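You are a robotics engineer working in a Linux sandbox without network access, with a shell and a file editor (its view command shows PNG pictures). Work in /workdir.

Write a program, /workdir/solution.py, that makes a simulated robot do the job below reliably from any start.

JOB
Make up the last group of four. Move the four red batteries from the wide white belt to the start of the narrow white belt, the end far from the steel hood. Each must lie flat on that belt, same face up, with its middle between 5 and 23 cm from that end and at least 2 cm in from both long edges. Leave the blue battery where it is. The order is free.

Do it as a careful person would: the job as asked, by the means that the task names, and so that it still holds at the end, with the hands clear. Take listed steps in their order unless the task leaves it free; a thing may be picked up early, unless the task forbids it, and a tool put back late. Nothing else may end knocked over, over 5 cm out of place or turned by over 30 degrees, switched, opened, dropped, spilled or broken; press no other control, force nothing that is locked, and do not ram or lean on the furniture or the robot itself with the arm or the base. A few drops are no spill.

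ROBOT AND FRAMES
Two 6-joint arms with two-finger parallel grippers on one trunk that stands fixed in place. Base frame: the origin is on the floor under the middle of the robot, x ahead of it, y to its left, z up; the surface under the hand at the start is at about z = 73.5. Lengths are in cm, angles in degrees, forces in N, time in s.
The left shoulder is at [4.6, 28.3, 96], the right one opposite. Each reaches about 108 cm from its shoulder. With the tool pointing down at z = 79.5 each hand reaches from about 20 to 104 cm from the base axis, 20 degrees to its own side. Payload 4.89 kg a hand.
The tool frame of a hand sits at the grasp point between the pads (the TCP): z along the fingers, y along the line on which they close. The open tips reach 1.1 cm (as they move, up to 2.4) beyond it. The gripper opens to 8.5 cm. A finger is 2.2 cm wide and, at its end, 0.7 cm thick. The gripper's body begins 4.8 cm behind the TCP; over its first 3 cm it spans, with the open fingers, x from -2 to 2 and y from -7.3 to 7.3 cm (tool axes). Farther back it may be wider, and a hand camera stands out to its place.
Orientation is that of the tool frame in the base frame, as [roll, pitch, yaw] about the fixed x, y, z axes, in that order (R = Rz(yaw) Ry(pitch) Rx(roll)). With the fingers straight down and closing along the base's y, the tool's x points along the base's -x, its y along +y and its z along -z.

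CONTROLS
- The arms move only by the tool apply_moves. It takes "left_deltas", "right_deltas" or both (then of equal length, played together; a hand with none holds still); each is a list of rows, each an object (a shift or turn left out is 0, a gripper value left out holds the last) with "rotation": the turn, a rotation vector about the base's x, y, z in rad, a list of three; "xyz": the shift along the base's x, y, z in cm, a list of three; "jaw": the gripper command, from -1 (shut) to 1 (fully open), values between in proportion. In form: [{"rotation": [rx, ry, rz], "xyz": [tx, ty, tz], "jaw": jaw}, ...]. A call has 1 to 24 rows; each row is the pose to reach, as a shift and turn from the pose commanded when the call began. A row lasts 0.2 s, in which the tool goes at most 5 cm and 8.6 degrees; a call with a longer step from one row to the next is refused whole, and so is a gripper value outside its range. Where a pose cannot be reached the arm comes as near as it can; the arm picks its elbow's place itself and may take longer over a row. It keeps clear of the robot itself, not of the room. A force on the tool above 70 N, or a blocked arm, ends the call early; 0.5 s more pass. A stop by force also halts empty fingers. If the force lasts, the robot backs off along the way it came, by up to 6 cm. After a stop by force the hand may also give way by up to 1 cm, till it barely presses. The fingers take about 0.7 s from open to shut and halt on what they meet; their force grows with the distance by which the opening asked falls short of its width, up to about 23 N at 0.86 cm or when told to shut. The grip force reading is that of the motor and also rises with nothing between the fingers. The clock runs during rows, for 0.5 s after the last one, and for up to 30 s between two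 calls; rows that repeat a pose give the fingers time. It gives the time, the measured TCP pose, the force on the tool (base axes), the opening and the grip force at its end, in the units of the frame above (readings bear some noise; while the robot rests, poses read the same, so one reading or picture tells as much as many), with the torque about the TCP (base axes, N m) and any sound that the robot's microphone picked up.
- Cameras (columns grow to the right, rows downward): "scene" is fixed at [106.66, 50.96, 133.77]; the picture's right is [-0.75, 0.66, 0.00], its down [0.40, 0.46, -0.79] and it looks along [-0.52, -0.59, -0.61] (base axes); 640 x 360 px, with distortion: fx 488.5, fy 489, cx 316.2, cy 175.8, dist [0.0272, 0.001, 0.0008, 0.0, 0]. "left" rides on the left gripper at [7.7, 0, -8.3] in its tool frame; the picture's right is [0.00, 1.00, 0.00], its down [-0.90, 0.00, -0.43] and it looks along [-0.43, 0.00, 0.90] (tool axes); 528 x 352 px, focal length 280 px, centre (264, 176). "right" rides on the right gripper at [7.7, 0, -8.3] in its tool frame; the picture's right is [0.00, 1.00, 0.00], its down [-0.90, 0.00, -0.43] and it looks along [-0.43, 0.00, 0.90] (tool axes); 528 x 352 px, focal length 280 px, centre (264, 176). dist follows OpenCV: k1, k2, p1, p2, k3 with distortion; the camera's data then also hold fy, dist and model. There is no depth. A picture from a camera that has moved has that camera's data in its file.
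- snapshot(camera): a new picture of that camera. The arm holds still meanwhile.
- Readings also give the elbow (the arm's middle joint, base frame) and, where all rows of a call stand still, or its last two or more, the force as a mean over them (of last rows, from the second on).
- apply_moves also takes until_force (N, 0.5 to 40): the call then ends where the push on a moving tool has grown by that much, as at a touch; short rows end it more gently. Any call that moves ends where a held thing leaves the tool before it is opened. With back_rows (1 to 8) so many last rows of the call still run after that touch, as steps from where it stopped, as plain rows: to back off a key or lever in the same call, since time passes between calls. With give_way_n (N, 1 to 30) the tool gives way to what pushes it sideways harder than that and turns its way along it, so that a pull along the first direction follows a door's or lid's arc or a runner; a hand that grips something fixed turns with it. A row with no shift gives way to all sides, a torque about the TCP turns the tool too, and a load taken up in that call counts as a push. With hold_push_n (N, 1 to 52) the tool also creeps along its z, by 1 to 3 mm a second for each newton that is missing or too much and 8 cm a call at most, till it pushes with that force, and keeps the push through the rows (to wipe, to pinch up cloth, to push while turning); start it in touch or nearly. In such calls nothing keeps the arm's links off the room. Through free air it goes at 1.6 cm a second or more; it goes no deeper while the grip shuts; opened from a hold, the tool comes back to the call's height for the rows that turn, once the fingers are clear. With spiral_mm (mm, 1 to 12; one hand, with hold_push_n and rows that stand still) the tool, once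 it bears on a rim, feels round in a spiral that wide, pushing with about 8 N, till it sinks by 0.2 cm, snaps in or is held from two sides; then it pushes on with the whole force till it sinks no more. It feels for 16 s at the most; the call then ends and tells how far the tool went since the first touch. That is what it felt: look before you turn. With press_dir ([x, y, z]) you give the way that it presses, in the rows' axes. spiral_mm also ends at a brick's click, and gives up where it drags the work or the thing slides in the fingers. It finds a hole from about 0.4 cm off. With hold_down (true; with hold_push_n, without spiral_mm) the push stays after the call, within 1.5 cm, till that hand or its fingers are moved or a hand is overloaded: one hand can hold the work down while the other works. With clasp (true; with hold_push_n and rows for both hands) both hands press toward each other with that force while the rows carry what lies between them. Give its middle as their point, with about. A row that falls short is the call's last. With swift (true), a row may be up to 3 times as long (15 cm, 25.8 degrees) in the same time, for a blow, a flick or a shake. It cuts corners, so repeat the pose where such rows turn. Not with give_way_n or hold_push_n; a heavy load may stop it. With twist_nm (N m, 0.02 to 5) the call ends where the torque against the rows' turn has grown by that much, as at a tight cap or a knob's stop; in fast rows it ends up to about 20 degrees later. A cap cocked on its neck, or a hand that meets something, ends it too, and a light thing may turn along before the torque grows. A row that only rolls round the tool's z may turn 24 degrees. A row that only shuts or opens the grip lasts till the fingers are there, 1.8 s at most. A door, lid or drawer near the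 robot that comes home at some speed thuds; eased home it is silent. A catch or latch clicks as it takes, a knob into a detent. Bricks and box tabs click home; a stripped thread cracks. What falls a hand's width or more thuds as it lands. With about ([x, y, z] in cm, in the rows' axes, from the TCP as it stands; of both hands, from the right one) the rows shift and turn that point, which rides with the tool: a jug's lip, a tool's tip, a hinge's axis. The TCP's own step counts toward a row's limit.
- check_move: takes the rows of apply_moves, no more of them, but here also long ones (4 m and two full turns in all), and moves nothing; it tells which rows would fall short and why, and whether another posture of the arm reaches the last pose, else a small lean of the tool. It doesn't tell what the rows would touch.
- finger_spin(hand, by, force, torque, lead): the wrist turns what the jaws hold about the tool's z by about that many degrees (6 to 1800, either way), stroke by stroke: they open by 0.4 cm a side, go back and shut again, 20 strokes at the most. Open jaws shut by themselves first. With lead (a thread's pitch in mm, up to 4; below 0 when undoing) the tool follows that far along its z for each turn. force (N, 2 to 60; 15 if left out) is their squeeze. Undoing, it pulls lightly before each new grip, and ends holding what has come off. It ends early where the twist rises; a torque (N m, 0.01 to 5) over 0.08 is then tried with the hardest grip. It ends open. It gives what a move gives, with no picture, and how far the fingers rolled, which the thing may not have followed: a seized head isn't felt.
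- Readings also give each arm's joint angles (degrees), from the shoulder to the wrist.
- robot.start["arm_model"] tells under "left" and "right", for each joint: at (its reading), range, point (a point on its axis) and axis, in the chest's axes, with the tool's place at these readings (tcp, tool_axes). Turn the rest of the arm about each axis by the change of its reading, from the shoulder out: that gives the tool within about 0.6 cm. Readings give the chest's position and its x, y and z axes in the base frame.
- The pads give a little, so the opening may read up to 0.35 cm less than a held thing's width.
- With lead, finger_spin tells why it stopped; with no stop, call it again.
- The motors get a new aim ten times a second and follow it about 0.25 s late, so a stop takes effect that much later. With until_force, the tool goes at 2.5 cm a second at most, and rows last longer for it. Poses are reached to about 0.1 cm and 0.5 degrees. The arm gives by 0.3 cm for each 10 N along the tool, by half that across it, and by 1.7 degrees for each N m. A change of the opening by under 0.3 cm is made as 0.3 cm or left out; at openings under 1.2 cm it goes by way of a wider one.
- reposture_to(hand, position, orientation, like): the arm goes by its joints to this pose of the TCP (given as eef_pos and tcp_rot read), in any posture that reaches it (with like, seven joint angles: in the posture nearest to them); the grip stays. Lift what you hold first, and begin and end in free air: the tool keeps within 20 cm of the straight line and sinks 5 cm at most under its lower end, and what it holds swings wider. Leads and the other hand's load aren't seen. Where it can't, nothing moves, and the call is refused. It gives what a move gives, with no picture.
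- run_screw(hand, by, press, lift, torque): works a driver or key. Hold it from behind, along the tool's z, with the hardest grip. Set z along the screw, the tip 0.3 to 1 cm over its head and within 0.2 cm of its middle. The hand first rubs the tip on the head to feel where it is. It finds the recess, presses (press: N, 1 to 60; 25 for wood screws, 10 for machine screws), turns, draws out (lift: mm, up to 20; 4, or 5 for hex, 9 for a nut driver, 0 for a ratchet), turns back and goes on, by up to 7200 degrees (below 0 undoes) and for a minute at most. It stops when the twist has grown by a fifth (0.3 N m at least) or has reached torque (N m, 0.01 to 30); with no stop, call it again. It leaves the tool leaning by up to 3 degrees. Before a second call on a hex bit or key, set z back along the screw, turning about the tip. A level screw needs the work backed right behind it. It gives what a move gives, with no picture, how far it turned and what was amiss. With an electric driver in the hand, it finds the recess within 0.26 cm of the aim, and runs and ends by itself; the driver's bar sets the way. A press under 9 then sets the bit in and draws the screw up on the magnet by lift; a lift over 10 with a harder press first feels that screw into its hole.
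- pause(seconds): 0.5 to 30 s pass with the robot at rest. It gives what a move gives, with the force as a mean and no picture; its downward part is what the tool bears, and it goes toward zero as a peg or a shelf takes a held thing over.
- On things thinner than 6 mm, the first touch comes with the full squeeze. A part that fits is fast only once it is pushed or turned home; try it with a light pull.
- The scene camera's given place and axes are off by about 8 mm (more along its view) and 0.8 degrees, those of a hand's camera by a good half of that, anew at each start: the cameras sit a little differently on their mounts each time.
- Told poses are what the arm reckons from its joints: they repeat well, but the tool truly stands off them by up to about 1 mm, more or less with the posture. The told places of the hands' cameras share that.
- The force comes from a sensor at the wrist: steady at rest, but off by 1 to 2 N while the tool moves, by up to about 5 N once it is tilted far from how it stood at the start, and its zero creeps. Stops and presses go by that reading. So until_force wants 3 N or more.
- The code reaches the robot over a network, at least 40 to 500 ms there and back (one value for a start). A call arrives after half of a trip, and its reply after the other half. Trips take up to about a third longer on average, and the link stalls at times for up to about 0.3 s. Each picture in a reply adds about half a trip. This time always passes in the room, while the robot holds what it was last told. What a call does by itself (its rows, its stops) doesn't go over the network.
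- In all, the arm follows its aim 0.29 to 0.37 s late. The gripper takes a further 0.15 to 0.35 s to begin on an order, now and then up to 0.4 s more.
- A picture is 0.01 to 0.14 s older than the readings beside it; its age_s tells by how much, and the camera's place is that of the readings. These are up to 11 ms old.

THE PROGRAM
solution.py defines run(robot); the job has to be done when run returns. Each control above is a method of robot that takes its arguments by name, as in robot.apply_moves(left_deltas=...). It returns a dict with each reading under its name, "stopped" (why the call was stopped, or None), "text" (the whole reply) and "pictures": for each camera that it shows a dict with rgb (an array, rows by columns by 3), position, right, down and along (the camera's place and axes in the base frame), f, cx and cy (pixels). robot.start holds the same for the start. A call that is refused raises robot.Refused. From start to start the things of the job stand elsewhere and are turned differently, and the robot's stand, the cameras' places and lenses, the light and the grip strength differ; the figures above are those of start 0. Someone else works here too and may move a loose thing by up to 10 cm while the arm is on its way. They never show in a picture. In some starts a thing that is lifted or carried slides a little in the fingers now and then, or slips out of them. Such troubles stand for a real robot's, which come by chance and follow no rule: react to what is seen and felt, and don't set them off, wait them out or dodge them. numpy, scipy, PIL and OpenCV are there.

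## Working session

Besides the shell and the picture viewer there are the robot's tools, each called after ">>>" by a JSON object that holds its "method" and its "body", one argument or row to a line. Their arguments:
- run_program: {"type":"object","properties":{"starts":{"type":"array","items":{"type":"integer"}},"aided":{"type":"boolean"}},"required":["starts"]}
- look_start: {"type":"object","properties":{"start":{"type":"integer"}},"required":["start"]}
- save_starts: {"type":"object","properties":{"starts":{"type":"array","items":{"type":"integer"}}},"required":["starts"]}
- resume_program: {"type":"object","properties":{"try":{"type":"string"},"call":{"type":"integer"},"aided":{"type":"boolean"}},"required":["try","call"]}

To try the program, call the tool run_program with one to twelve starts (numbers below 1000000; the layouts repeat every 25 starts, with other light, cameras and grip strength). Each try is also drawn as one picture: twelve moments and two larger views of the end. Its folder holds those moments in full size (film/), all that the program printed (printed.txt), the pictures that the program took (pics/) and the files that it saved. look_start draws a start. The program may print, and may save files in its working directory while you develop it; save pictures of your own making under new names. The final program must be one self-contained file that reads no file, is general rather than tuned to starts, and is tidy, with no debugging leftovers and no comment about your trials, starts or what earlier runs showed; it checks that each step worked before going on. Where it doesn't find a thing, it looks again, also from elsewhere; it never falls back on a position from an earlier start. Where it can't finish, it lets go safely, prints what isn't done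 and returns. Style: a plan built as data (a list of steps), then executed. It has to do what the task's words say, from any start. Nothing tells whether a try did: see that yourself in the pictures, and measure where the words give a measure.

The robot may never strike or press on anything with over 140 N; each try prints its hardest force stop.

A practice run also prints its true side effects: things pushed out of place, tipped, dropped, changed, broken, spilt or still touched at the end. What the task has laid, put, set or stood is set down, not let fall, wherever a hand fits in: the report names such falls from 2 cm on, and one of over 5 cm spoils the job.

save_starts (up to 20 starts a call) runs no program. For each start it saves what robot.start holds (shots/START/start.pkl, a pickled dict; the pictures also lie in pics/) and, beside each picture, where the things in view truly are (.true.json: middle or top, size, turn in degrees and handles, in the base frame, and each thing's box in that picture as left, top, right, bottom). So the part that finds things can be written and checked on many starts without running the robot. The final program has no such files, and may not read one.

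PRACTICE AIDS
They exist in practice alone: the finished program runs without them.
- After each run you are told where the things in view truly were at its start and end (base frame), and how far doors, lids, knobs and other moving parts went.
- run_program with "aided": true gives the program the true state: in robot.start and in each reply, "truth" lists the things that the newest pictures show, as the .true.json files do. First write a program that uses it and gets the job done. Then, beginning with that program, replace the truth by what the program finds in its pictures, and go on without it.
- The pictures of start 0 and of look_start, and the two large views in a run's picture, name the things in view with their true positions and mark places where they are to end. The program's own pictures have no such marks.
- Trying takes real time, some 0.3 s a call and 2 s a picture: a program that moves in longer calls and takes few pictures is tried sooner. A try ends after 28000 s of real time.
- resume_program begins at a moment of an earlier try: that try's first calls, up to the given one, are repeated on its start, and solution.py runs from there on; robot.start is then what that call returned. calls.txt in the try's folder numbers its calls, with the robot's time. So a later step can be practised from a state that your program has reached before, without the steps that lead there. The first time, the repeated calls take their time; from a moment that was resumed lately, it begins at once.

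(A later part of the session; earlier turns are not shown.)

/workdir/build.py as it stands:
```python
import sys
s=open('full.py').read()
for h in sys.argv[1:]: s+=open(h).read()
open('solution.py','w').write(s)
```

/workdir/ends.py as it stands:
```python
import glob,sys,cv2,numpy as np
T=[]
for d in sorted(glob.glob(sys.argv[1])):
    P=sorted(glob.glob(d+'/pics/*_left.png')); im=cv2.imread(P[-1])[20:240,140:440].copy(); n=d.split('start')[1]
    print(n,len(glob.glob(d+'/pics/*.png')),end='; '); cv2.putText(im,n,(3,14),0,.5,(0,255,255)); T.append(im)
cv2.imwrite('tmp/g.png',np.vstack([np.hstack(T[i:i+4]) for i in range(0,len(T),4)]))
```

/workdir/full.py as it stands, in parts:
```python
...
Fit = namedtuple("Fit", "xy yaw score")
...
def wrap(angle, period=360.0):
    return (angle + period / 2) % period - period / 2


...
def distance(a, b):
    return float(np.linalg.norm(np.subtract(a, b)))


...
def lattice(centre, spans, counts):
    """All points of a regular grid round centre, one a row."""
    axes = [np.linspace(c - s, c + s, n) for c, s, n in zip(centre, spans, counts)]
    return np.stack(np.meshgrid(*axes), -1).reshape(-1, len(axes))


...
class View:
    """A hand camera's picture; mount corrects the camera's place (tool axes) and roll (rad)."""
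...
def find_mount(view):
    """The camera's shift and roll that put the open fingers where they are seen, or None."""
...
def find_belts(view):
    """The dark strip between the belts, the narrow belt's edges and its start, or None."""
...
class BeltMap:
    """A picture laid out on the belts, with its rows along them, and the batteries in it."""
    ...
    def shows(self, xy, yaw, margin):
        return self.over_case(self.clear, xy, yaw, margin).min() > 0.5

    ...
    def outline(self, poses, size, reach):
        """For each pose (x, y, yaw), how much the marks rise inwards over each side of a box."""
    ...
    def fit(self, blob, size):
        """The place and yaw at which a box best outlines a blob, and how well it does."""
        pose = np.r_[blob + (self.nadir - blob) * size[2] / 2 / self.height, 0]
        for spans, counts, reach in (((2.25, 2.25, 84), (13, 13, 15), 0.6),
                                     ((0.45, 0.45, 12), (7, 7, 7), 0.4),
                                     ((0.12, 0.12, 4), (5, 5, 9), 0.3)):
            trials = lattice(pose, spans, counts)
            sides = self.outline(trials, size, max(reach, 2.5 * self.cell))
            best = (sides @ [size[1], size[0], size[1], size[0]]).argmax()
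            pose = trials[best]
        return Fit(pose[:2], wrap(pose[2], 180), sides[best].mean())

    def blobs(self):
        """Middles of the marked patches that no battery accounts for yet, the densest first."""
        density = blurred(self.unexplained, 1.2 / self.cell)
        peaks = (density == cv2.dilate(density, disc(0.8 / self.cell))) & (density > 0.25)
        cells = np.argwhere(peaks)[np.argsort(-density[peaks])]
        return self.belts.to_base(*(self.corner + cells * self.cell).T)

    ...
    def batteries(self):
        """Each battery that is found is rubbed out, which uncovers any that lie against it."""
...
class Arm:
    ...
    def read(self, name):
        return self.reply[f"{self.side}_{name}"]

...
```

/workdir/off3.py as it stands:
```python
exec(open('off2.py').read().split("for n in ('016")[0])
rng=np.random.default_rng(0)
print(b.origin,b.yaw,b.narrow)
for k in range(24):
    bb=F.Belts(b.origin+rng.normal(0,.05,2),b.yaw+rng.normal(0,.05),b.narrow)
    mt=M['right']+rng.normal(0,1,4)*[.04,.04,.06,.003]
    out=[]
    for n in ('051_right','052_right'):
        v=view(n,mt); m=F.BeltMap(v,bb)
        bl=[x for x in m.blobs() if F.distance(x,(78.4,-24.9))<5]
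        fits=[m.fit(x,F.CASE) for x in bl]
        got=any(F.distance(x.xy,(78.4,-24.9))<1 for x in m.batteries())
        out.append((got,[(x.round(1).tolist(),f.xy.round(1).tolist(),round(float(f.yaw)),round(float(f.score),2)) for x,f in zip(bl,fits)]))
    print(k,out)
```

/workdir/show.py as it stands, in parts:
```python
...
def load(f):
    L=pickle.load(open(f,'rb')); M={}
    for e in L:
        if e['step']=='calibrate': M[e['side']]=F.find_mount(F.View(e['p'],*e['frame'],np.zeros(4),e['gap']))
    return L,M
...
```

```bash
cd /workdir && cp full.py full_v021.py && python3 - <<'E'
s=open('full.py').read()
old=s[s.index("        pose = np.r_[blob + (self.nadir - blob)"):s.index("    def blobs(self):")]
new='''        poses = [np.r_[blob + (self.nadir - blob) * size[2] / 2 / self.height, 0]]
        for spans, counts, reach, keep in (((2.25, 2.25, 84), (13, 13, 15), 0.6, 12),
                                           ((0.45, 0.45, 12), (7, 7, 7), 0.4, 4),
                                           ((0.12, 0.12, 4), (5, 5, 9), 0.3, 1)):
            trials = np.vstack([lattice(pose, spans, counts) for pose in poses])
            sides = self.outline(trials, size, max(reach, 2.5 * self.cell))
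            best = np.argsort(-sides @ [size[1], size[0], size[1], size[0]])[:keep]
            poses = trials[best]
        return Fit(poses[0, :2], wrap(poses[0, 2], 180), sides[best].mean())

'''
s=s.replace(old,new)
open('full.py','w').write(s)
E
python3 off3.py | cut -c1-150 | awk '{print}' | grep -c False; python3 off3.py | tail -8
cat > cmpfit.py <<'E'
import json,sys,cv2,glob,os,time,numpy as np,full as N,full_v021 as O
from multiprocessing import Pool
C=np.array([[0,1,0],[-.9,0,-.43],[-.43,0,.9]]); C/=np.linalg.norm(C,axis=1,keepdims=True)
def view(f,mount):
    p=json.load(open(f[:-4]+'.json')); p=p.get('camera',p) if isinstance(p.get('camera'),dict) else p
    p['rgb']=cv2.imread(f)[...,::-1]; tool=np.array([p['right'],p['down'],p['along']]).T@C
    p['position']=np.array(p['position']); return N.View(p,p['position']-tool@[7.7,0,-8.3],tool,mount,8.5)
def one(d):
    cv2.setNumThreads(1)
    fs=[f for f in sorted(glob.glob(d+'/pics/*.png')) if '/000_' not in f]
    M={'left':N.find_mount(view(fs[1],np.zeros(4))),'right':N.find_mount(view(fs[2],np.zeros(4)))}
    b=N.find_belts(view(fs[3],M['left'])); out=[]; n=0; to=tn=0
    for f in fs[4:]:
        v=view(f,M[os.path.basename(f)[4:-4]])
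        t=time.process_time(); a=O.BeltMap(v,b).batteries(); to+=time.process_time()-t
        t=time.process_time(); c=N.BeltMap(v,b).batteries(); tn+=time.process_time()-t
        n+=len(c)
        same=lambda x,y: N.distance(x.xy,y.xy)<.3 and abs(N.wrap(x.yaw-y.yaw,180))<6 and x.red==y.red and x.flat==y.flat
        da=[x for x in a if not any(same(x,y) for y in c)]; dc=[x for x in c if not any(same(x,y) for y in a)]
        sh=lambda L:[(x.xy.round(1).tolist(),round(x.yaw),bool(x.red),bool(x.flat)) for x in L]
        if da or dc: out.append((f[5:],sh(da),sh(dc)))
    return out,n,len(fs)-4,to,tn
if __name__=='__main__':
    R=Pool(os.cpu_count()).map(one,sorted(glob.glob(sys.argv[1])))
    for r in R:
        for o in r[0]: print(*o)
    print(np.sum([r[1:] for r in R],0))
E
timeout 550 python3 cmpfit.py 'runs/02[01]*'
```

```text
0
16 [(True, [([77.6, -24.7], [78.4, -24.8], -15, 0.65)]), (True, [([77.4, -24.7], [78.4, -24.8], -15, 0.65)])]
17 [(True, [([77.6, -24.9], [78.3, -24.9], -15, 0.7)]), (True, [([77.6, -24.8], [78.3, -24.9], -14, 0.68)])]
18 [(True, [([77.5, -24.8], [78.4, -24.9], -15, 0.67)]), (True, [([77.5, -24.8], [78.3, -24.9], -15, 0.66)])]
19 [(True, [([77.5, -24.7], [78.3, -24.8], -14, 0.64)]), (True, [([77.4, -24.7], [78.4, -24.8], -15, 0.65)])]
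20 [(True, [([77.5, -24.8], [78.3, -24.8], -15, 0.69)]), (True, [([77.6, -24.8], [78.3, -24.8], -14, 0.69)])]
21 [(True, [([77.5, -24.7], [78.4, -24.9], -14, 0.66)]), (True, [([77.6, -24.8], [78.4, -24.9], -14, 0.67)])]
22 [(True, [([77.5, -24.8], [78.4, -24.9], -14, 0.64)]), (True, [([77.6, -24.8], [78.4, -24.9], -14, 0.67)])]
23 [(True, [([77.4, -24.7], [78.3, -24.8], -15, 0.67)]), (True, [([77.5, -24.8], [78.3, -24.9], -14, 0.69)])]
021_start473622/pics/165_left.png [([62.5, 11.1], 2, True, True)] []
[679.         314.          98.76808697 147.12844329]
```

```bash
cd /workdir && cat > off4.py <<'E'
exec(open('off2.py').read().split("for n in ('016")[0])
import full_v021 as O
v=view('165_left',M['left'])
for G in (O,F):
    m=G.BeltMap(v,b)
    print([(f.xy.round(2).tolist(),round(float(f.yaw),1),round(float(f.score),2),bool(m.shows(f.xy,f.yaw,.3))) for f in (m.fit(x,F.CASE) for x in m.blobs()) if f.score>.3])
E
python3 off4.py; python3 build.py; cmp full.py solution.py && python3 -c "import solution" && md5sum solution.py; diff full_v021.py solution.py; awk 'length>112{print FILENAME": "FNR": "length}' solution.py; ls runs | sed 's/.*start//' | sort -un | tr '\n' ' '
```

```text
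{'left': array([0.18, 0.1 , 0.24, 0.  ]), 'right': array([-0.02 ,  0.24 ,  0.5  , -0.004])}
[([62.52, 11.14], 2.0, 0.61, True), ([69.23, 11.27], 1.0, 0.85, True), ([62.25, 18.97], 2.0, 0.77, False), ([69.4, 18.99], -1.0, 0.85, True)]
[([62.46, 11.1], 3.0, 0.62, False), ([69.23, 11.25], 2.0, 0.85, True), ([62.25, 18.97], 2.0, 0.77, False), ([69.36, 18.99], -1.0, 0.85, True)]
0413a53d7b9ad6d7fb5476799d00f832  solution.py
382,386c382,386
<         pose = np.r_[blob + (self.nadir - blob) * size[2] / 2 / self.height, 0]
<         for spans, counts, reach in (((2.25, 2.25, 84), (13, 13, 15), 0.6),
<                                      ((0.45, 0.45, 12), (7, 7, 7), 0.4),
<                                      ((0.12, 0.12, 4), (5, 5, 9), 0.3)):
<             trials = lattice(pose, spans, counts)
---
>         poses = [np.r_[blob + (self.nadir - blob) * size[2] / 2 / self.height, 0]]
>         for spans, counts, reach, keep in (((2.25, 2.25, 84), (13, 13, 15), 0.6, 12),
>                                            ((0.45, 0.45, 12), (7, 7, 7), 0.4, 4),
>                                            ((0.12, 0.12, 4), (5, 5, 9), 0.3, 1)):
>             trials = np.vstack([lattice(pose, spans, counts) for pose in poses])
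388,390c388,390
<             best = (sides @ [size[1], size[0], size[1], size[0]]).argmax()
<             pose = trials[best]
<         return Fit(pose[:2], wrap(pose[2], 180), sides[best].mean())
---
>             best = np.argsort(-sides @ [size[1], size[0], size[1], size[0]])[:keep]
>             poses = trials[best]
>         return Fit(poses[0, :2], wrap(poses[0, 2], 180), sides[best].mean())
solution.py: 243: 113
0 1 2 3 4 5 6 7 8 9 10 11 12 13 14 15 103 104 115 116 117 118 119 120 121 122 123 124 200 201 202 203 204 205 206 207 208 209 210 211 212 213 214 215 216 217 218 219 220 221 222 223 1024 2303 3415 4504 5613 6708 7816 8917 10006 11112 12222 13305 17016 28117 31400 39218 42501 53602 64703 75804 86905 97006 108107 140319 219208 251420 320309 362521 431410 473622 542511 584723 653612 764713 875814 986915 
```

>>> {"method": "run_program", "body": {
  "starts": [611122,722224,133300,844401,255502,966603,377704,188805,799906,410007,521108,632209]
}}

```text
start 611122: the program ran to its end; ended at 133 s after 70 calls; force stops 0; side effects: none; picture: runs/022_start611122/film.png
truly, at the start (base frame, cm): block battery middle [91.4, 5.9, 74.4], turned -165.0 degrees; outfeed belt start top [65.9, 15.0, 73.5], turned -90.0 degrees; block battery middle [81.5, -2.4, 74.4], turned 141.0 degrees; block battery middle [95.0, -45.3, 74.4], turned 109.0 degrees; block battery middle [78.3, -24.9, 74.4], turned -103.0 degrees; lithium battery middle [96.1, -37.1, 74.4], turned -90.0 degrees
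truly, at the end (base frame, cm): block battery middle [69.2, 18.7, 74.4], turned -90.0 degrees; outfeed belt start top [65.9, 15.0, 73.5], turned -90.0 degrees; block battery middle [62.6, 18.7, 74.4], turned 90.0 degrees; block battery middle [62.6, 10.7, 74.4], turned 90.0 degrees; block battery middle [69.1, 10.6, 74.4], turned -90.0 degrees
Done: the four red batteries lie at the start of the narrow belt.

start 722224: the program ran to its end; ended at 163 s after 79 calls; force stops 0; side effects: none; picture: runs/022_start722224/film.png
truly, at the start (base frame, cm): block battery middle [81.3, 4.9, 74.4], turned 59.0 degrees; outfeed belt start top [65.9, 20.0, 73.5], turned -90.0 degrees; block battery middle [96.9, 7.3, 74.4], turned 109.0 degrees; block battery middle [81.9, -6.9, 74.4], turned -79.0 degrees; block battery middle [92.1, -33.5, 74.4], turned 16.0 degrees; lithium battery middle [96.1, -19.5, 74.4], turned -90.0 degrees
truly, at the end (base frame, cm): block battery middle [62.6, 24.1, 74.4], turned 90.0 degrees; outfeed belt start top [65.9, 20.0, 73.5], turned -90.0 degrees; block battery middle [69.3, 24.1, 74.4], turned 90.0 degrees; block battery middle [68.8, 16.1, 74.4], turned -90.0 degrees; block battery middle [62.3, 16.2, 74.4], turned 90.0 degrees
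truly, parts that move: infeed mode selector turns from -35 (shut) to 35 (open) degrees: -35 at the start, -35 to -35 on the way, -35 at the end
Setback in carry: stopped in row 6 (right hand): the held thing left the tool; the commanded pose is now the measured one
Done: the four red batteries lie at the start of the narrow belt.

start 133300: the program ran to its end; ended at 127 s after 67 calls; force stops 0; side effects: none; picture: runs/022_start133300/film.png
truly, at the start (base frame, cm): block battery middle [85.1, 11.3, 74.4], turned -133.0 degrees; outfeed belt start top [60.9, 20.0, 73.5], turned -90.0 degrees; block battery middle [85.9, -15.7, 74.4], turned 100.0 degrees; block battery middle [78.6, -0.8, 74.4], turned -72.0 degrees; block battery middle [74.2, -7.7, 74.4], turned -171.0 degrees
truly, at the end (base frame, cm): block battery middle [64.1, 24.1, 74.4], turned -90.0 degrees; outfeed belt start top [60.9, 20.0, 73.5], turned -90.0 degrees; block battery middle [57.6, 16.2, 74.4], turned 91.0 degrees; block battery middle [57.2, 24.1, 74.4], turned -89.0 degrees; block battery middle [64.2, 16.1, 74.4], turned -90.0 degrees
truly, parts that move: infeed start button slides from 0 (shut) to 3 (open) mm: -0 at the start, -0 to -0 on the way, -0 at the end; infeed mode selector turns from -35 (shut) to 35 (open) degrees: -35 at the start, -35 to -35 on the way, -35 at the end
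Done: the four red batteries lie at the start of the narrow belt.

start 844401: the program ran to its end; ended at 133 s after 77 calls; force stops 0; side effects: none; picture: runs/022_start844401/film.png
truly, at the start (base frame, cm): block battery middle [93.4, 10.7, 74.4], turned 149.0 degrees; outfeed belt start top [65.9, 20.0, 73.5], turned -90.0 degrees; block battery middle [84.6, 5.8, 74.4], turned -110.0 degrees; block battery middle [85.4, 15.8, 74.4], turned -23.0 degrees; block battery middle [84.0, -3.4, 74.4], turned -4.0 degrees
truly, at the end (base frame, cm): block battery middle [62.4, 24.1, 74.4], turned 90.0 degrees; outfeed belt start top [65.9, 20.0, 73.5], turned -90.0 degrees; block battery middle [68.8, 16.1, 74.4], turned -90.0 degrees; block battery middle [69.0, 24.1, 74.4], turned -90.0 degrees; block battery middle [62.1, 16.1, 74.4], turned -90.0 degrees
truly, parts that move: infeed mode selector turns from -35 (shut) to 35 (open) degrees: -35 at the start, -35 to -35 on the way, -35 at the end; infeed start button slides from 0 (shut) to 3 (open) mm: -0 at the start, -0 to -0 on the way, -0 at the end
Setback in carry: stopped in row 8 (left hand): the held thing left the tool; the commanded pose is now the measured one
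Done: the four red batteries lie at the start of the narrow belt.

start 255502: the program ran to its end; ended at 149 s after 67 calls; force stops 0; side effects: none; picture: runs/022_start255502/film.png
truly, at the start (base frame, cm): block battery middle [91.2, 18.4, 74.4], turned 61.0 degrees; outfeed belt start top [65.9, 20.0, 73.5], turned -90.0 degrees; block battery middle [92.5, 5.0, 74.4], turned 134.0 degrees; block battery middle [85.6, 1.8, 74.4], turned -175.0 degrees; block battery middle [87.6, -10.0, 74.4], turned 143.0 degrees
truly, at the end (base frame, cm): block battery middle [69.6, 23.7, 74.4], turned 90.0 degrees; outfeed belt start top [65.9, 20.0, 73.5], turned -90.0 degrees; block battery middle [63.0, 23.7, 74.4], turned 90.0 degrees; block battery middle [69.1, 15.7, 74.4], turned -91.0 degrees; block battery middle [62.9, 15.8, 74.4], turned 90.0 degrees
truly, parts that move: infeed mode selector turns from -35 (shut) to 35 (open) degrees: -35 at the start, -35 to -35 on the way, -35 at the end
Done: the four red batteries lie at the start of the narrow belt.

start 966603: the program ran to its end; ended at 163 s after 69 calls; force stops 0; side effects: none; picture: runs/022_start966603/film.png
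truly, at the start (base frame, cm): block battery middle [103.7, 20.9, 74.4], turned 88.0 degrees; outfeed belt start top [70.9, 20.0, 73.5], turned -90.0 degrees; block battery middle [92.6, 21.9, 74.4], turned 83.0 degrees; block battery middle [82.4, 19.4, 74.4], turned 99.0 degrees; block battery middle [105.5, -19.5, 74.4], turned -46.0 degrees
truly, at the end (base frame, cm): block battery middle [67.7, 23.8, 74.4], turned 90.0 degrees; outfeed belt start top [70.9, 20.0, 73.5], turned -90.0 degrees; block battery middle [74.4, 23.8, 74.4], turned 91.0 degrees; block battery middle [74.5, 15.9, 74.4], turned 90.0 degrees; block battery middle [67.3, 15.9, 74.4], turned -90.0 degrees
Done: the four red batteries lie at the start of the narrow belt.

start 377704: the program ran to its end; ended at 135 s after 67 calls; force stops 0; side effects: none; picture: runs/022_start377704/film.png
truly, at the start (base frame, cm): block battery middle [103.0, 14.5, 74.4], turned 32.0 degrees; outfeed belt start top [65.9, 20.0, 73.5], turned -90.0 degrees; block battery middle [94.0, 1.0, 74.4], turned -122.0 degrees; block battery middle [97.5, 7.3, 74.4], turned -106.0 degrees; block battery middle [88.7, -26.7, 74.4], turned 24.0 degrees
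truly, at the end (base frame, cm): block battery middle [69.1, 23.9, 74.4], turned -90.0 degrees; outfeed belt start top [65.9, 20.0, 73.5], turned -90.0 degrees; block battery middle [69.1, 15.8, 74.4], turned -90.0 degrees; block battery middle [62.4, 23.8, 74.4], turned -90.0 degrees; block battery middle [62.6, 15.9, 74.4], turned 90.0 degrees
truly, parts that move: infeed mode selector turns from -35 (shut) to 35 (open) degrees: -35 at the start, -35 to -35 on the way, -35 at the end
Done: the four red batteries lie at the start of the narrow belt.

start 188805: the program ran to its end; ended at 141 s after 70 calls; force stops 0; side effects: none; picture: runs/022_start188805/film.png
truly, at the start (base frame, cm): block battery middle [92.6, -18.6, 74.4], turned -66.0 degrees; outfeed belt start top [60.9, 15.0, 73.5], turned -90.0 degrees; block battery middle [85.1, 4.7, 74.4], turned -179.0 degrees; block battery middle [84.2, -30.1, 74.4], turned -122.0 degrees; block battery middle [72.4, -49.1, 74.4], turned 57.0 degrees; lithium battery middle [91.1, -26.0, 74.4], turned -90.0 degrees
truly, at the end (base frame, cm): block battery middle [57.1, 19.0, 74.4], turned -91.0 degrees; outfeed belt start top [60.9, 15.0, 73.5], turned -90.0 degrees; block battery middle [64.2, 18.9, 74.4], turned -90.0 degrees; block battery middle [64.0, 10.9, 74.4], turned -90.0 degrees; block battery middle [57.5, 10.9, 74.4], turned 90.0 degrees
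Done: the four red batteries lie at the start of the narrow belt.

start 799906: the program ran to its end; ended at 131 s after 67 calls; force stops 0; side effects: none; picture: runs/022_start799906/film.png
truly, at the start (base frame, cm): block battery middle [102.1, 9.1, 74.4], turned -106.0 degrees; outfeed belt start top [70.9, 25.0, 73.5], turned -90.0 degrees; block battery middle [91.8, -5.4, 74.4], turned -96.0 degrees; block battery middle [84.4, 10.6, 74.4], turned 66.0 degrees; block battery middle [86.0, -20.7, 74.4], turned 159.0 degrees
truly, at the end (base frame, cm): block battery middle [67.6, 29.0, 74.4], turned -90.0 degrees; outfeed belt start top [70.9, 25.0, 73.5], turned -90.0 degrees; block battery middle [74.2, 21.2, 74.4], turned -90.0 degrees; block battery middle [74.5, 29.1, 74.4], turned 91.0 degrees; block battery middle [67.7, 21.1, 74.4], turned 90.0 degrees
truly, parts that move: infeed mode selector turns from -35 (shut) to 35 (open) degrees: -35 at the start, -35 to -35 on the way, -35 at the end
Done: the four red batteries lie at the start of the narrow belt.

start 410007: the program ran to its end; ended at 138 s after 67 calls; force stops 0; side effects: none; picture: runs/022_start410007/film.png
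truly, at the start (base frame, cm): block battery middle [97.0, 0.2, 74.4], turned 54.0 degrees; outfeed belt start top [60.9, 25.0, 73.5], turned -90.0 degrees; block battery middle [91.5, 19.0, 74.4], turned 176.0 degrees; block battery middle [81.9, -2.2, 74.4], turned 30.0 degrees; block battery middle [83.5, -21.3, 74.4], turned -31.0 degrees; lithium battery middle [87.9, -9.0, 74.4], turned -90.0 degrees
truly, at the end (base frame, cm): block battery middle [57.9, 28.8, 74.4], turned 90.0 degrees; outfeed belt start top [60.9, 25.0, 73.5], turned -90.0 degrees; block battery middle [64.5, 28.8, 74.4], turned 90.0 degrees; block battery middle [64.5, 20.7, 74.4], turned 90.0 degrees; block battery middle [57.4, 20.8, 74.4], turned -90.0 degrees
truly, parts that move: infeed mode selector turns from -35 (shut) to 35 (open) degrees: -35 at the start, -35 to -35 on the way, -35 at the end
Done: the four red batteries lie at the start of the narrow belt.

start 521108: the program ran to its end; ended at 121 s after 66 calls; force stops 0; side effects: none; picture: runs/022_start521108/film.png
truly, at the start (base frame, cm): block battery middle [96.7, 17.2, 74.4], turned 151.0 degrees; outfeed belt start top [65.9, 25.0, 73.5], turned -90.0 degrees; block battery middle [84.5, 21.6, 74.4], turned 50.0 degrees; block battery middle [101.3, 10.2, 74.4], turned 81.0 degrees; block battery middle [82.4, -3.1, 74.4], turned 149.0 degrees
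truly, at the end (base frame, cm): block battery middle [62.0, 28.8, 74.4], turned 90.0 degrees; outfeed belt start top [65.9, 25.0, 73.5], turned -90.0 degrees; block battery middle [69.3, 29.1, 74.4], turned 90.0 degrees; block battery middle [69.4, 21.1, 74.4], turned 90.0 degrees; block battery middle [62.2, 21.2, 74.4], turned 90.0 degrees
Done: the four red batteries lie at the start of the narrow belt.

start 632209: the program ran to its end; ended at 159 s after 70 calls; force stops 0; side effects: none; picture: runs/022_start632209/film.png
truly, at the start (base frame, cm): block battery middle [74.2, -18.3, 74.4], turned -48.0 degrees; outfeed belt start top [60.9, 25.0, 73.5], turned -90.0 degrees; block battery middle [74.2, -5.1, 74.4], turned -130.0 degrees; block battery middle [96.6, -0.7, 74.4], turned -96.0 degrees; block battery middle [80.7, -46.6, 74.4], turned 101.0 degrees; lithium battery middle [91.1, -27.3, 74.4], turned -90.0 degrees
truly, at the end (base frame, cm): block battery middle [64.1, 20.6, 74.4], turned -90.0 degrees; outfeed belt start top [60.9, 25.0, 73.5], turned -90.0 degrees; block battery middle [57.4, 28.8, 74.4], turned -90.0 degrees; block battery middle [64.1, 28.8, 74.4], turned -90.0 degrees; block battery middle [57.7, 20.6, 74.4], turned 90.0 degrees
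Done: the four red batteries lie at the start of the narrow belt.
```

>>> {"method": "run_program", "body": {
  "starts": [743310,154411,865512,276613,987714,398815,109916,810017,221118,932219,343320,454423]
}}

```text
start 743310: the program ran to its end; ended at 121 s after 66 calls; force stops 0; side effects: none; picture: runs/023_start743310/film.png
truly, at the start (base frame, cm): block battery middle [78.1, 19.6, 74.4], turned -131.0 degrees; outfeed belt start top [60.9, 20.0, 73.5], turned -90.0 degrees; block battery middle [72.4, 12.1, 74.4], turned -170.0 degrees; block battery middle [77.4, 4.3, 74.4], turned -159.0 degrees; block battery middle [74.3, -8.0, 74.4], turned -47.0 degrees; lithium battery middle [91.1, 1.6, 74.4], turned -90.0 degrees
truly, at the end (base frame, cm): block battery middle [64.3, 24.0, 74.4], turned -90.0 degrees; outfeed belt start top [60.9, 20.0, 73.5], turned -90.0 degrees; block battery middle [57.3, 24.0, 74.4], turned -90.0 degrees; block battery middle [64.2, 15.9, 74.4], turned -90.0 degrees; block battery middle [57.4, 16.0, 74.4], turned -90.0 degrees
Done: the four red batteries lie at the start of the narrow belt.

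start 154411: the program ran to its end; ended at 236 s after 112 calls; force stops 0; side effects: none; picture: runs/023_start154411/film.png
truly, at the start (base frame, cm): block battery middle [84.9, -32.5, 74.4], turned 118.0 degrees; outfeed belt start top [65.9, 20.0, 73.5], turned -90.0 degrees; block battery middle [86.8, -12.7, 74.4], turned -143.0 degrees; block battery middle [84.4, -23.6, 74.4], turned -177.0 degrees; block battery middle [81.6, -44.4, 74.4], turned 71.0 degrees
truly, at the end (base frame, cm): block battery middle [62.7, 24.1, 74.4], turned 90.0 degrees; outfeed belt start top [65.9, 20.0, 73.5], turned -90.0 degrees; block battery middle [69.2, 24.1, 74.4], turned -90.0 degrees; block battery middle [69.0, 16.2, 74.4], turned -90.0 degrees; block battery middle [62.7, 16.1, 74.4], turned 90.0 degrees
truly, parts that move: infeed mode selector turns from -35 (shut) to 35 (open) degrees: -35 at the start, -35 to -35 on the way, -35 at the end; infeed start button slides from 0 (shut) to 3 (open) mm: -0 at the start, -0 to -0 on the way, -0 at the end; infeed main switch turns from 0 (shut) to 90 (open) degrees: 90 at the start, 90 to 90 on the way, 90 at the end; infeed emergency stop slides from 0 (shut) to 6 (open) mm: 0 at the start, 0 to 0 on the way, 0 at the end
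Setback in set_down: the battery slipped out of the fingers
Setback in carry: stopped in row 8 (right hand): the held thing left the tool; the commanded pose is now the measured one
Setback in carry: the battery slipped out of the fingers
Done: the four red batteries lie at the start of the narrow belt.

start 865512: the program ran to its end; ended at 158 s after 74 calls; force stops 0; side effects: none; picture: runs/023_start865512/film.png
truly, at the start (base frame, cm): block battery middle [79.3, -25.9, 74.4], turned -171.0 degrees; outfeed belt start top [65.9, 15.0, 73.5], turned -90.0 degrees; block battery middle [90.5, -4.9, 74.4], turned -98.0 degrees; block battery middle [93.1, -50.1, 74.4], turned -55.0 degrees; block battery middle [86.6, -47.4, 74.4], turned -13.0 degrees; lithium battery middle [96.1, -33.5, 74.4], turned -90.0 degrees
truly, at the end (base frame, cm): block battery middle [62.7, 19.7, 74.4], turned -92.0 degrees; outfeed belt start top [65.9, 15.0, 73.5], turned -90.0 degrees; block battery middle [69.4, 19.4, 74.4], turned -91.0 degrees; block battery middle [62.5, 11.7, 74.4], turned -91.0 degrees; block battery middle [69.2, 11.5, 74.4], turned -91.0 degrees
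Done: the four red batteries lie at the start of the narrow belt.

start 276613: the program ran to its end; ended at 150 s after 78 calls; force stops 0; side effects: none; picture: runs/023_start276613/film.png
truly, at the start (base frame, cm): block battery middle [85.5, -2.2, 74.4], turned -1.0 degrees; outfeed belt start top [65.9, 15.0, 73.5], turned -90.0 degrees; block battery middle [94.2, 11.8, 74.4], turned 138.0 degrees; block battery middle [101.6, 15.7, 74.4], turned -39.0 degrees; block battery middle [86.2, -18.4, 74.4], turned -172.0 degrees; lithium battery middle [96.1, -2.0, 74.4], turned -90.0 degrees
truly, at the end (base frame, cm): block battery middle [69.3, 11.1, 74.4], turned -89.0 degrees; outfeed belt start top [65.9, 15.0, 73.5], turned -90.0 degrees; block battery middle [62.8, 19.1, 74.4], turned 90.0 degrees; block battery middle [69.2, 18.7, 74.4], turned -92.0 degrees; block battery middle [62.5, 11.1, 74.4], turned -90.0 degrees
truly, parts that move: infeed mode selector turns from -35 (shut) to 35 (open) degrees: -35 at the start, -35 to -35 on the way, -35 at the end
Setback in carry: stopped in row 3 (left hand): the held thing left the tool; the commanded pose is now the measured one
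Done: the four red batteries lie at the start of the narrow belt.

start 987714: the program ran to its end; ended at 179 s after 90 calls; force stops 0; side effects: none; picture: runs/023_start987714/film.png
truly, at the start (base frame, cm): block battery middle [82.2, 5.6, 74.4], turned 34.0 degrees; outfeed belt start top [70.9, 15.0, 73.5], turned -90.0 degrees; block battery middle [92.1, -1.1, 74.4], turned -139.0 degrees; block battery middle [93.5, -26.8, 74.4], turned -59.0 degrees; block battery middle [82.9, -19.6, 74.4], turned -131.0 degrees; lithium battery middle [91.9, -19.0, 74.4], turned -90.0 degrees
truly, at the end (base frame, cm): block battery middle [74.3, 19.3, 74.4], turned 90.0 degrees; outfeed belt start top [70.9, 15.0, 73.5], turned -90.0 degrees; block battery middle [67.2, 19.3, 74.4], turned -90.0 degrees; block battery middle [67.2, 11.3, 74.4], turned -90.0 degrees; block battery middle [74.1, 11.3, 74.4], turned -90.0 degrees
Setback in carry: stopped in row 7 (right hand): the held thing left the tool; the commanded pose is now the measured one
Setback in carry: stopped in row 3 (left hand): the held thing left the tool; the commanded pose is now the measured one
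Done: the four red batteries lie at the start of the narrow belt.

start 398815: the program ran to its end; ended at 316 s after 147 calls; force stops 0; side effects: none; picture: runs/023_start398815/film.png
truly, at the start (base frame, cm): block battery middle [98.5, 10.5, 74.4], turned 116.0 degrees; outfeed belt start top [65.9, 20.0, 73.5], turned -90.0 degrees; block battery middle [102.7, -16.6, 74.4], turned -127.0 degrees; block battery middle [89.4, -26.8, 74.4], turned 14.0 degrees; block battery middle [98.6, -44.6, 74.4], turned 8.0 degrees
truly, at the end (base frame, cm): block battery middle [69.4, 23.9, 74.4], turned 90.0 degrees; outfeed belt start top [65.9, 20.0, 73.5], turned -90.0 degrees; block battery middle [69.1, 15.7, 74.4], turned -90.0 degrees; block battery middle [62.7, 23.8, 74.4], turned 90.0 degrees; block battery middle [62.6, 15.8, 74.4], turned 90.0 degrees
truly, parts that move: infeed mode selector turns from -35 (shut) to 35 (open) degrees: -35 at the start, -35 to -35 on the way, -35 at the end
Setback in carry: stopped in row 15 (right hand): the held thing left the tool; the commanded pose is now the measured one
Setback in carry: stopped in row 3 (left hand): the held thing left the tool; the commanded pose is now the measured one
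Setback in carry: stopped in row 16 (right hand): the held thing left the tool; the commanded pose is now the measured one
Setback in carry: stopped in row 6 (left hand): the held thing left the tool; the commanded pose is now the measured one
Setback in set_down: the battery slipped out of the fingers
Setback in carry: stopped in row 12 (left hand): the held thing left the tool; the commanded pose is now the measured one
Done: the four red batteries lie at the start of the narrow belt.

start 109916: the program ran to its end; ended at 124 s after 66 calls; force stops 0; side effects: none; picture: runs/023_start109916/film.png
truly, at the start (base frame, cm): block battery middle [97.4, 21.9, 74.4], turned -11.0 degrees; outfeed belt start top [60.9, 25.0, 73.5], turned -90.0 degrees; block battery middle [72.5, 10.3, 74.4], turned 45.0 degrees; block battery middle [86.4, -9.4, 74.4], turned 52.0 degrees; block battery middle [87.4, 8.4, 74.4], turned -93.0 degrees
truly, at the end (base frame, cm): block battery middle [64.1, 28.8, 74.4], turned -90.0 degrees; outfeed belt start top [60.9, 25.0, 73.5], turned -90.0 degrees; block battery middle [57.8, 28.9, 74.4], turned 90.0 degrees; block battery middle [57.7, 20.9, 74.4], turned 90.0 degrees; block battery middle [64.1, 20.9, 74.4], turned -91.0 degrees
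Done: the four red batteries lie at the start of the narrow belt.

start 810017: the program ran to its end; ended at 191 s after 91 calls; force stops 0; side effects: none; picture: runs/023_start810017/film.png
truly, at the start (base frame, cm): block battery middle [86.9, 25.2, 74.4], turned -61.0 degrees; outfeed belt start top [65.9, 25.0, 73.5], turned -90.0 degrees; block battery middle [88.1, 6.1, 74.4], turned 163.0 degrees; block battery middle [97.4, 26.0, 74.4], turned 143.0 degrees; block battery middle [82.8, -18.8, 74.4], turned -149.0 degrees; lithium battery middle [96.1, 6.3, 74.4], turned -90.0 degrees
truly, at the end (base frame, cm): block battery middle [62.2, 28.7, 74.4], turned -90.0 degrees; outfeed belt start top [65.9, 25.0, 73.5], turned -90.0 degrees; block battery middle [69.4, 20.7, 74.4], turned 90.0 degrees; block battery middle [69.6, 28.8, 74.4], turned 90.0 degrees; block battery middle [62.2, 20.8, 74.4], turned -91.0 degrees
truly, parts that move: infeed mode selector turns from -35 (shut) to 35 (open) degrees: -35 at the start, -35 to -35 on the way, -35 at the end
Setback in carry: stopped in row 6 (left hand): the held thing left the tool; the commanded pose is now the measured one
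Setback in carry: stopped in row 1 (left hand): the held thing left the tool; the commanded pose is now the measured one
Done: the four red batteries lie at the start of the narrow belt.

start 221118: the program ran to its end; ended at 138 s after 67 calls; force stops 0; side effects: none; picture: runs/023_start221118/film.png
truly, at the start (base frame, cm): block battery middle [81.2, 10.5, 74.4], turned 93.0 degrees; outfeed belt start top [60.9, 20.0, 73.5], turned -90.0 degrees; block battery middle [82.1, 18.6, 74.4], turned 106.0 degrees; block battery middle [95.9, -24.3, 74.4], turned 57.0 degrees; block battery middle [75.4, -22.5, 74.4], turned 130.0 degrees; lithium battery middle [91.1, -10.5, 74.4], turned -90.0 degrees
truly, at the end (base frame, cm): block battery middle [57.6, 24.0, 74.4], turned 90.0 degrees; outfeed belt start top [60.9, 20.0, 73.5], turned -90.0 degrees; block battery middle [64.6, 24.0, 74.4], turned 90.0 degrees; block battery middle [57.7, 16.0, 74.4], turned 90.0 degrees; block battery middle [64.6, 16.0, 74.4], turned 90.0 degrees
Done: the four red batteries lie at the start of the narrow belt.

start 932219: the program ran to its end; ended at 134 s after 68 calls; force stops 0; side effects: none; picture: runs/023_start932219/film.png
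truly, at the start (base frame, cm): block battery middle [79.8, 18.5, 74.4], turned -152.0 degrees; outfeed belt start top [65.9, 20.0, 73.5], turned -90.0 degrees; block battery middle [90.5, 5.9, 74.4], turned -33.0 degrees; block battery middle [87.3, -23.8, 74.4], turned -55.0 degrees; block battery middle [91.5, -33.6, 74.4], turned 164.0 degrees
truly, at the end (base frame, cm): block battery middle [69.0, 23.8, 74.4], turned -90.0 degrees; outfeed belt start top [65.9, 20.0, 73.5], turned -90.0 degrees; block battery middle [62.4, 23.8, 74.4], turned -90.0 degrees; block battery middle [69.1, 15.8, 74.4], turned -90.0 degrees; block battery middle [62.8, 15.8, 74.4], turned 90.0 degrees
Done: the four red batteries lie at the start of the narrow belt.

start 343320: the program ran to its end; ended at 133 s after 66 calls; force stops 0; side effects: none; picture: runs/023_start343320/film.png
truly, at the start (base frame, cm): block battery middle [83.6, 2.2, 74.4], turned 123.0 degrees; outfeed belt start top [60.9, 20.0, 73.5], turned -90.0 degrees; block battery middle [90.1, 21.5, 74.4], turned -171.0 degrees; block battery middle [82.2, -9.9, 74.4], turned 15.0 degrees; block battery middle [75.5, -0.2, 74.4], turned -46.0 degrees; lithium battery middle [91.1, 0.3, 74.4], turned -90.0 degrees
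truly, at the end (base frame, cm): block battery middle [57.6, 23.8, 74.4], turned 90.0 degrees; outfeed belt start top [60.9, 20.0, 73.5], turned -90.0 degrees; block battery middle [64.1, 23.8, 74.4], turned -90.0 degrees; block battery middle [57.6, 15.8, 74.4], turned 90.0 degrees; block battery middle [64.1, 15.8, 74.4], turned -91.0 degrees
Done: the four red batteries lie at the start of the narrow belt.

start 454423: the program ran to its end; ended at 205 s after 117 calls; force stops 0; side effects: none; picture: runs/023_start454423/film.png
truly, at the start (base frame, cm): block battery middle [86.6, -4.5, 74.4], turned -88.0 degrees; outfeed belt start top [70.9, 25.0, 73.5], turned -90.0 degrees; block battery middle [87.8, 20.5, 74.4], turned -7.0 degrees; block battery middle [96.6, 14.8, 74.4], turned 132.0 degrees; block battery middle [95.3, -32.9, 74.4], turned -61.0 degrees
truly, at the end (base frame, cm): block battery middle [74.0, 21.0, 74.4], turned -90.0 degrees; outfeed belt start top [70.9, 25.0, 73.5], turned -90.0 degrees; block battery middle [73.9, 29.1, 74.4], turned -90.0 degrees; block battery middle [67.6, 29.0, 74.4], turned 90.0 degrees; block battery middle [67.1, 21.0, 74.4], turned -90.0 degrees
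truly, parts that move: infeed mode selector turns from -35 (shut) to 35 (open) degrees: -35 at the start, -35 to -35 on the way, -35 at the end; infeed start button slides from 0 (shut) to 3 (open) mm: -0 at the start, -0 to -0 on the way, -0 at the end
Setback in carry: stopped in row 8 (right hand): the held thing left the tool; the commanded pose is now the measured one
Setback in carry: stopped in row 6 (right hand): the held thing left the tool; the commanded pose is now the measured one
Setback in carry: stopped in row 1 (right hand): the held thing left the tool; the commanded pose is now the measured one
Setback in carry: stopped in row 9 (left hand): the held thing left the tool; the commanded pose is now the measured one
Done: the four red batteries lie at the start of the narrow belt.
```

```bash
cd /workdir && python3 ends.py 'runs/02[23]*'; echo; grep -c Setback runs/02[23]*/printed.txt | grep -v ':0'; cat runs/02[23]*/printed.txt | grep -c Setback; cat runs/02[23]*/printed.txt | grep Setback | grep -vc -e 'left the tool' -e slipped; cmp solution.py runs/023_start454423/solution.py && cmp solution.py runs/022_start611122/solution.py && echo same
```

```text
133300 17; 188805 18; 255502 17; 377704 17; 410007 17; 521108 17; 611122 18; 632209 18; 722224 19; 799906 17; 844401 19; 966603 17; 109916 17; 154411 24; 221118 17; 276613 19; 343320 17; 398815 30; 454423 26; 743310 17; 810017 21; 865512 19; 932219 17; 987714 21; 
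runs/022_start722224/printed.txt:1
runs/022_start844401/printed.txt:1
runs/023_start154411/printed.txt:3
runs/023_start276613/printed.txt:1
runs/023_start398815/printed.txt:6
runs/023_start454423/printed.txt:4
runs/023_start810017/printed.txt:2
runs/023_start987714/printed.txt:2
20
0
same
```

View /workdir/tmp/g.png

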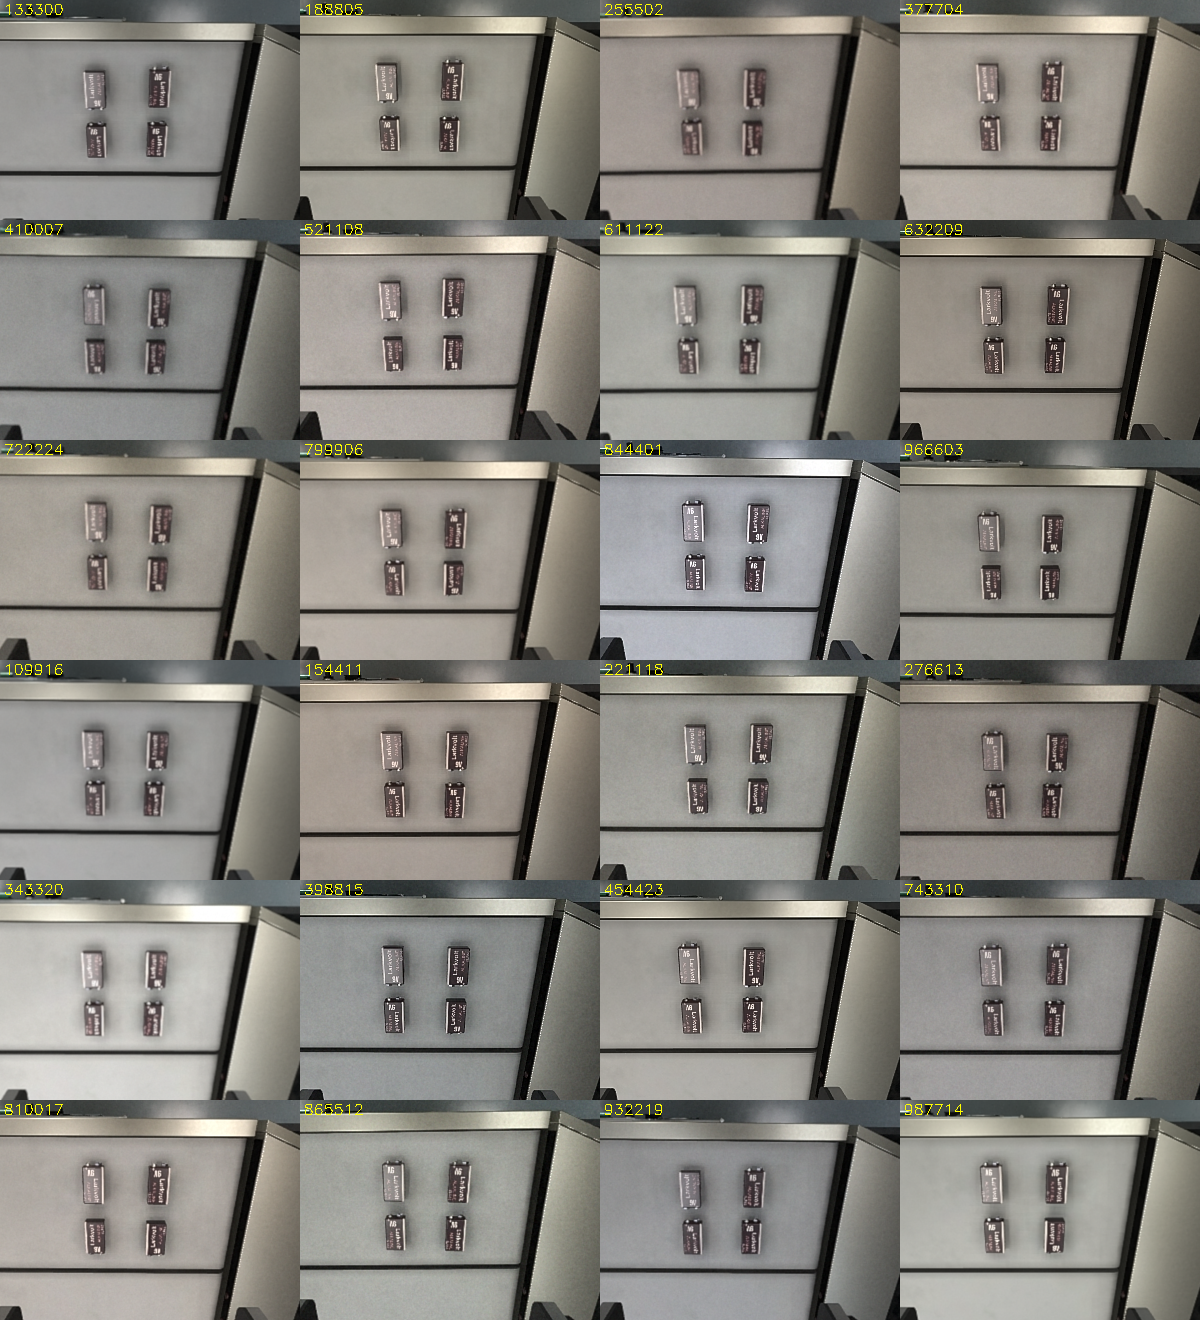

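View /workdir/runs/023_start398815/film.png

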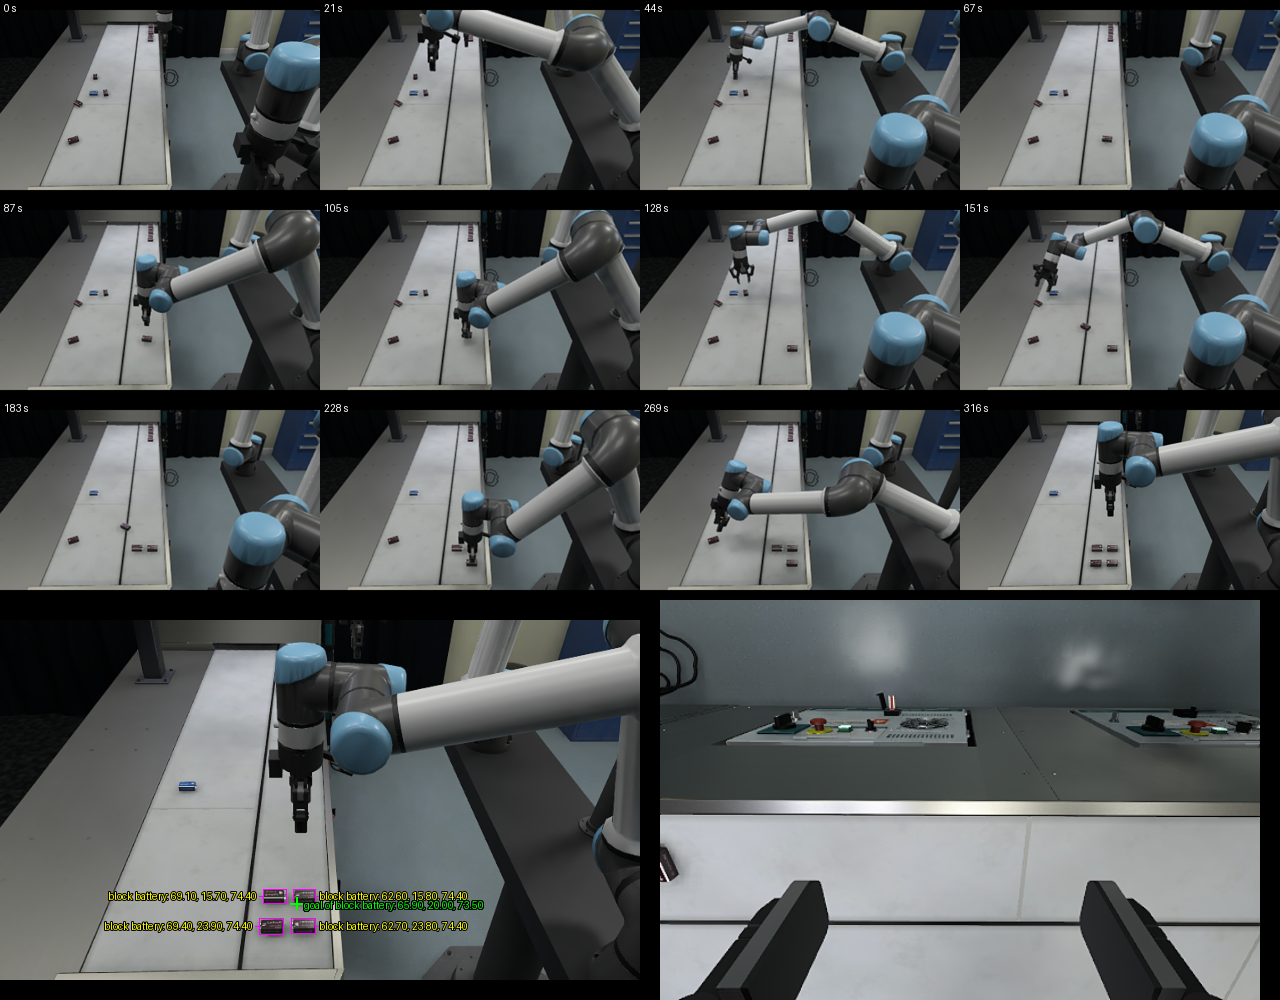

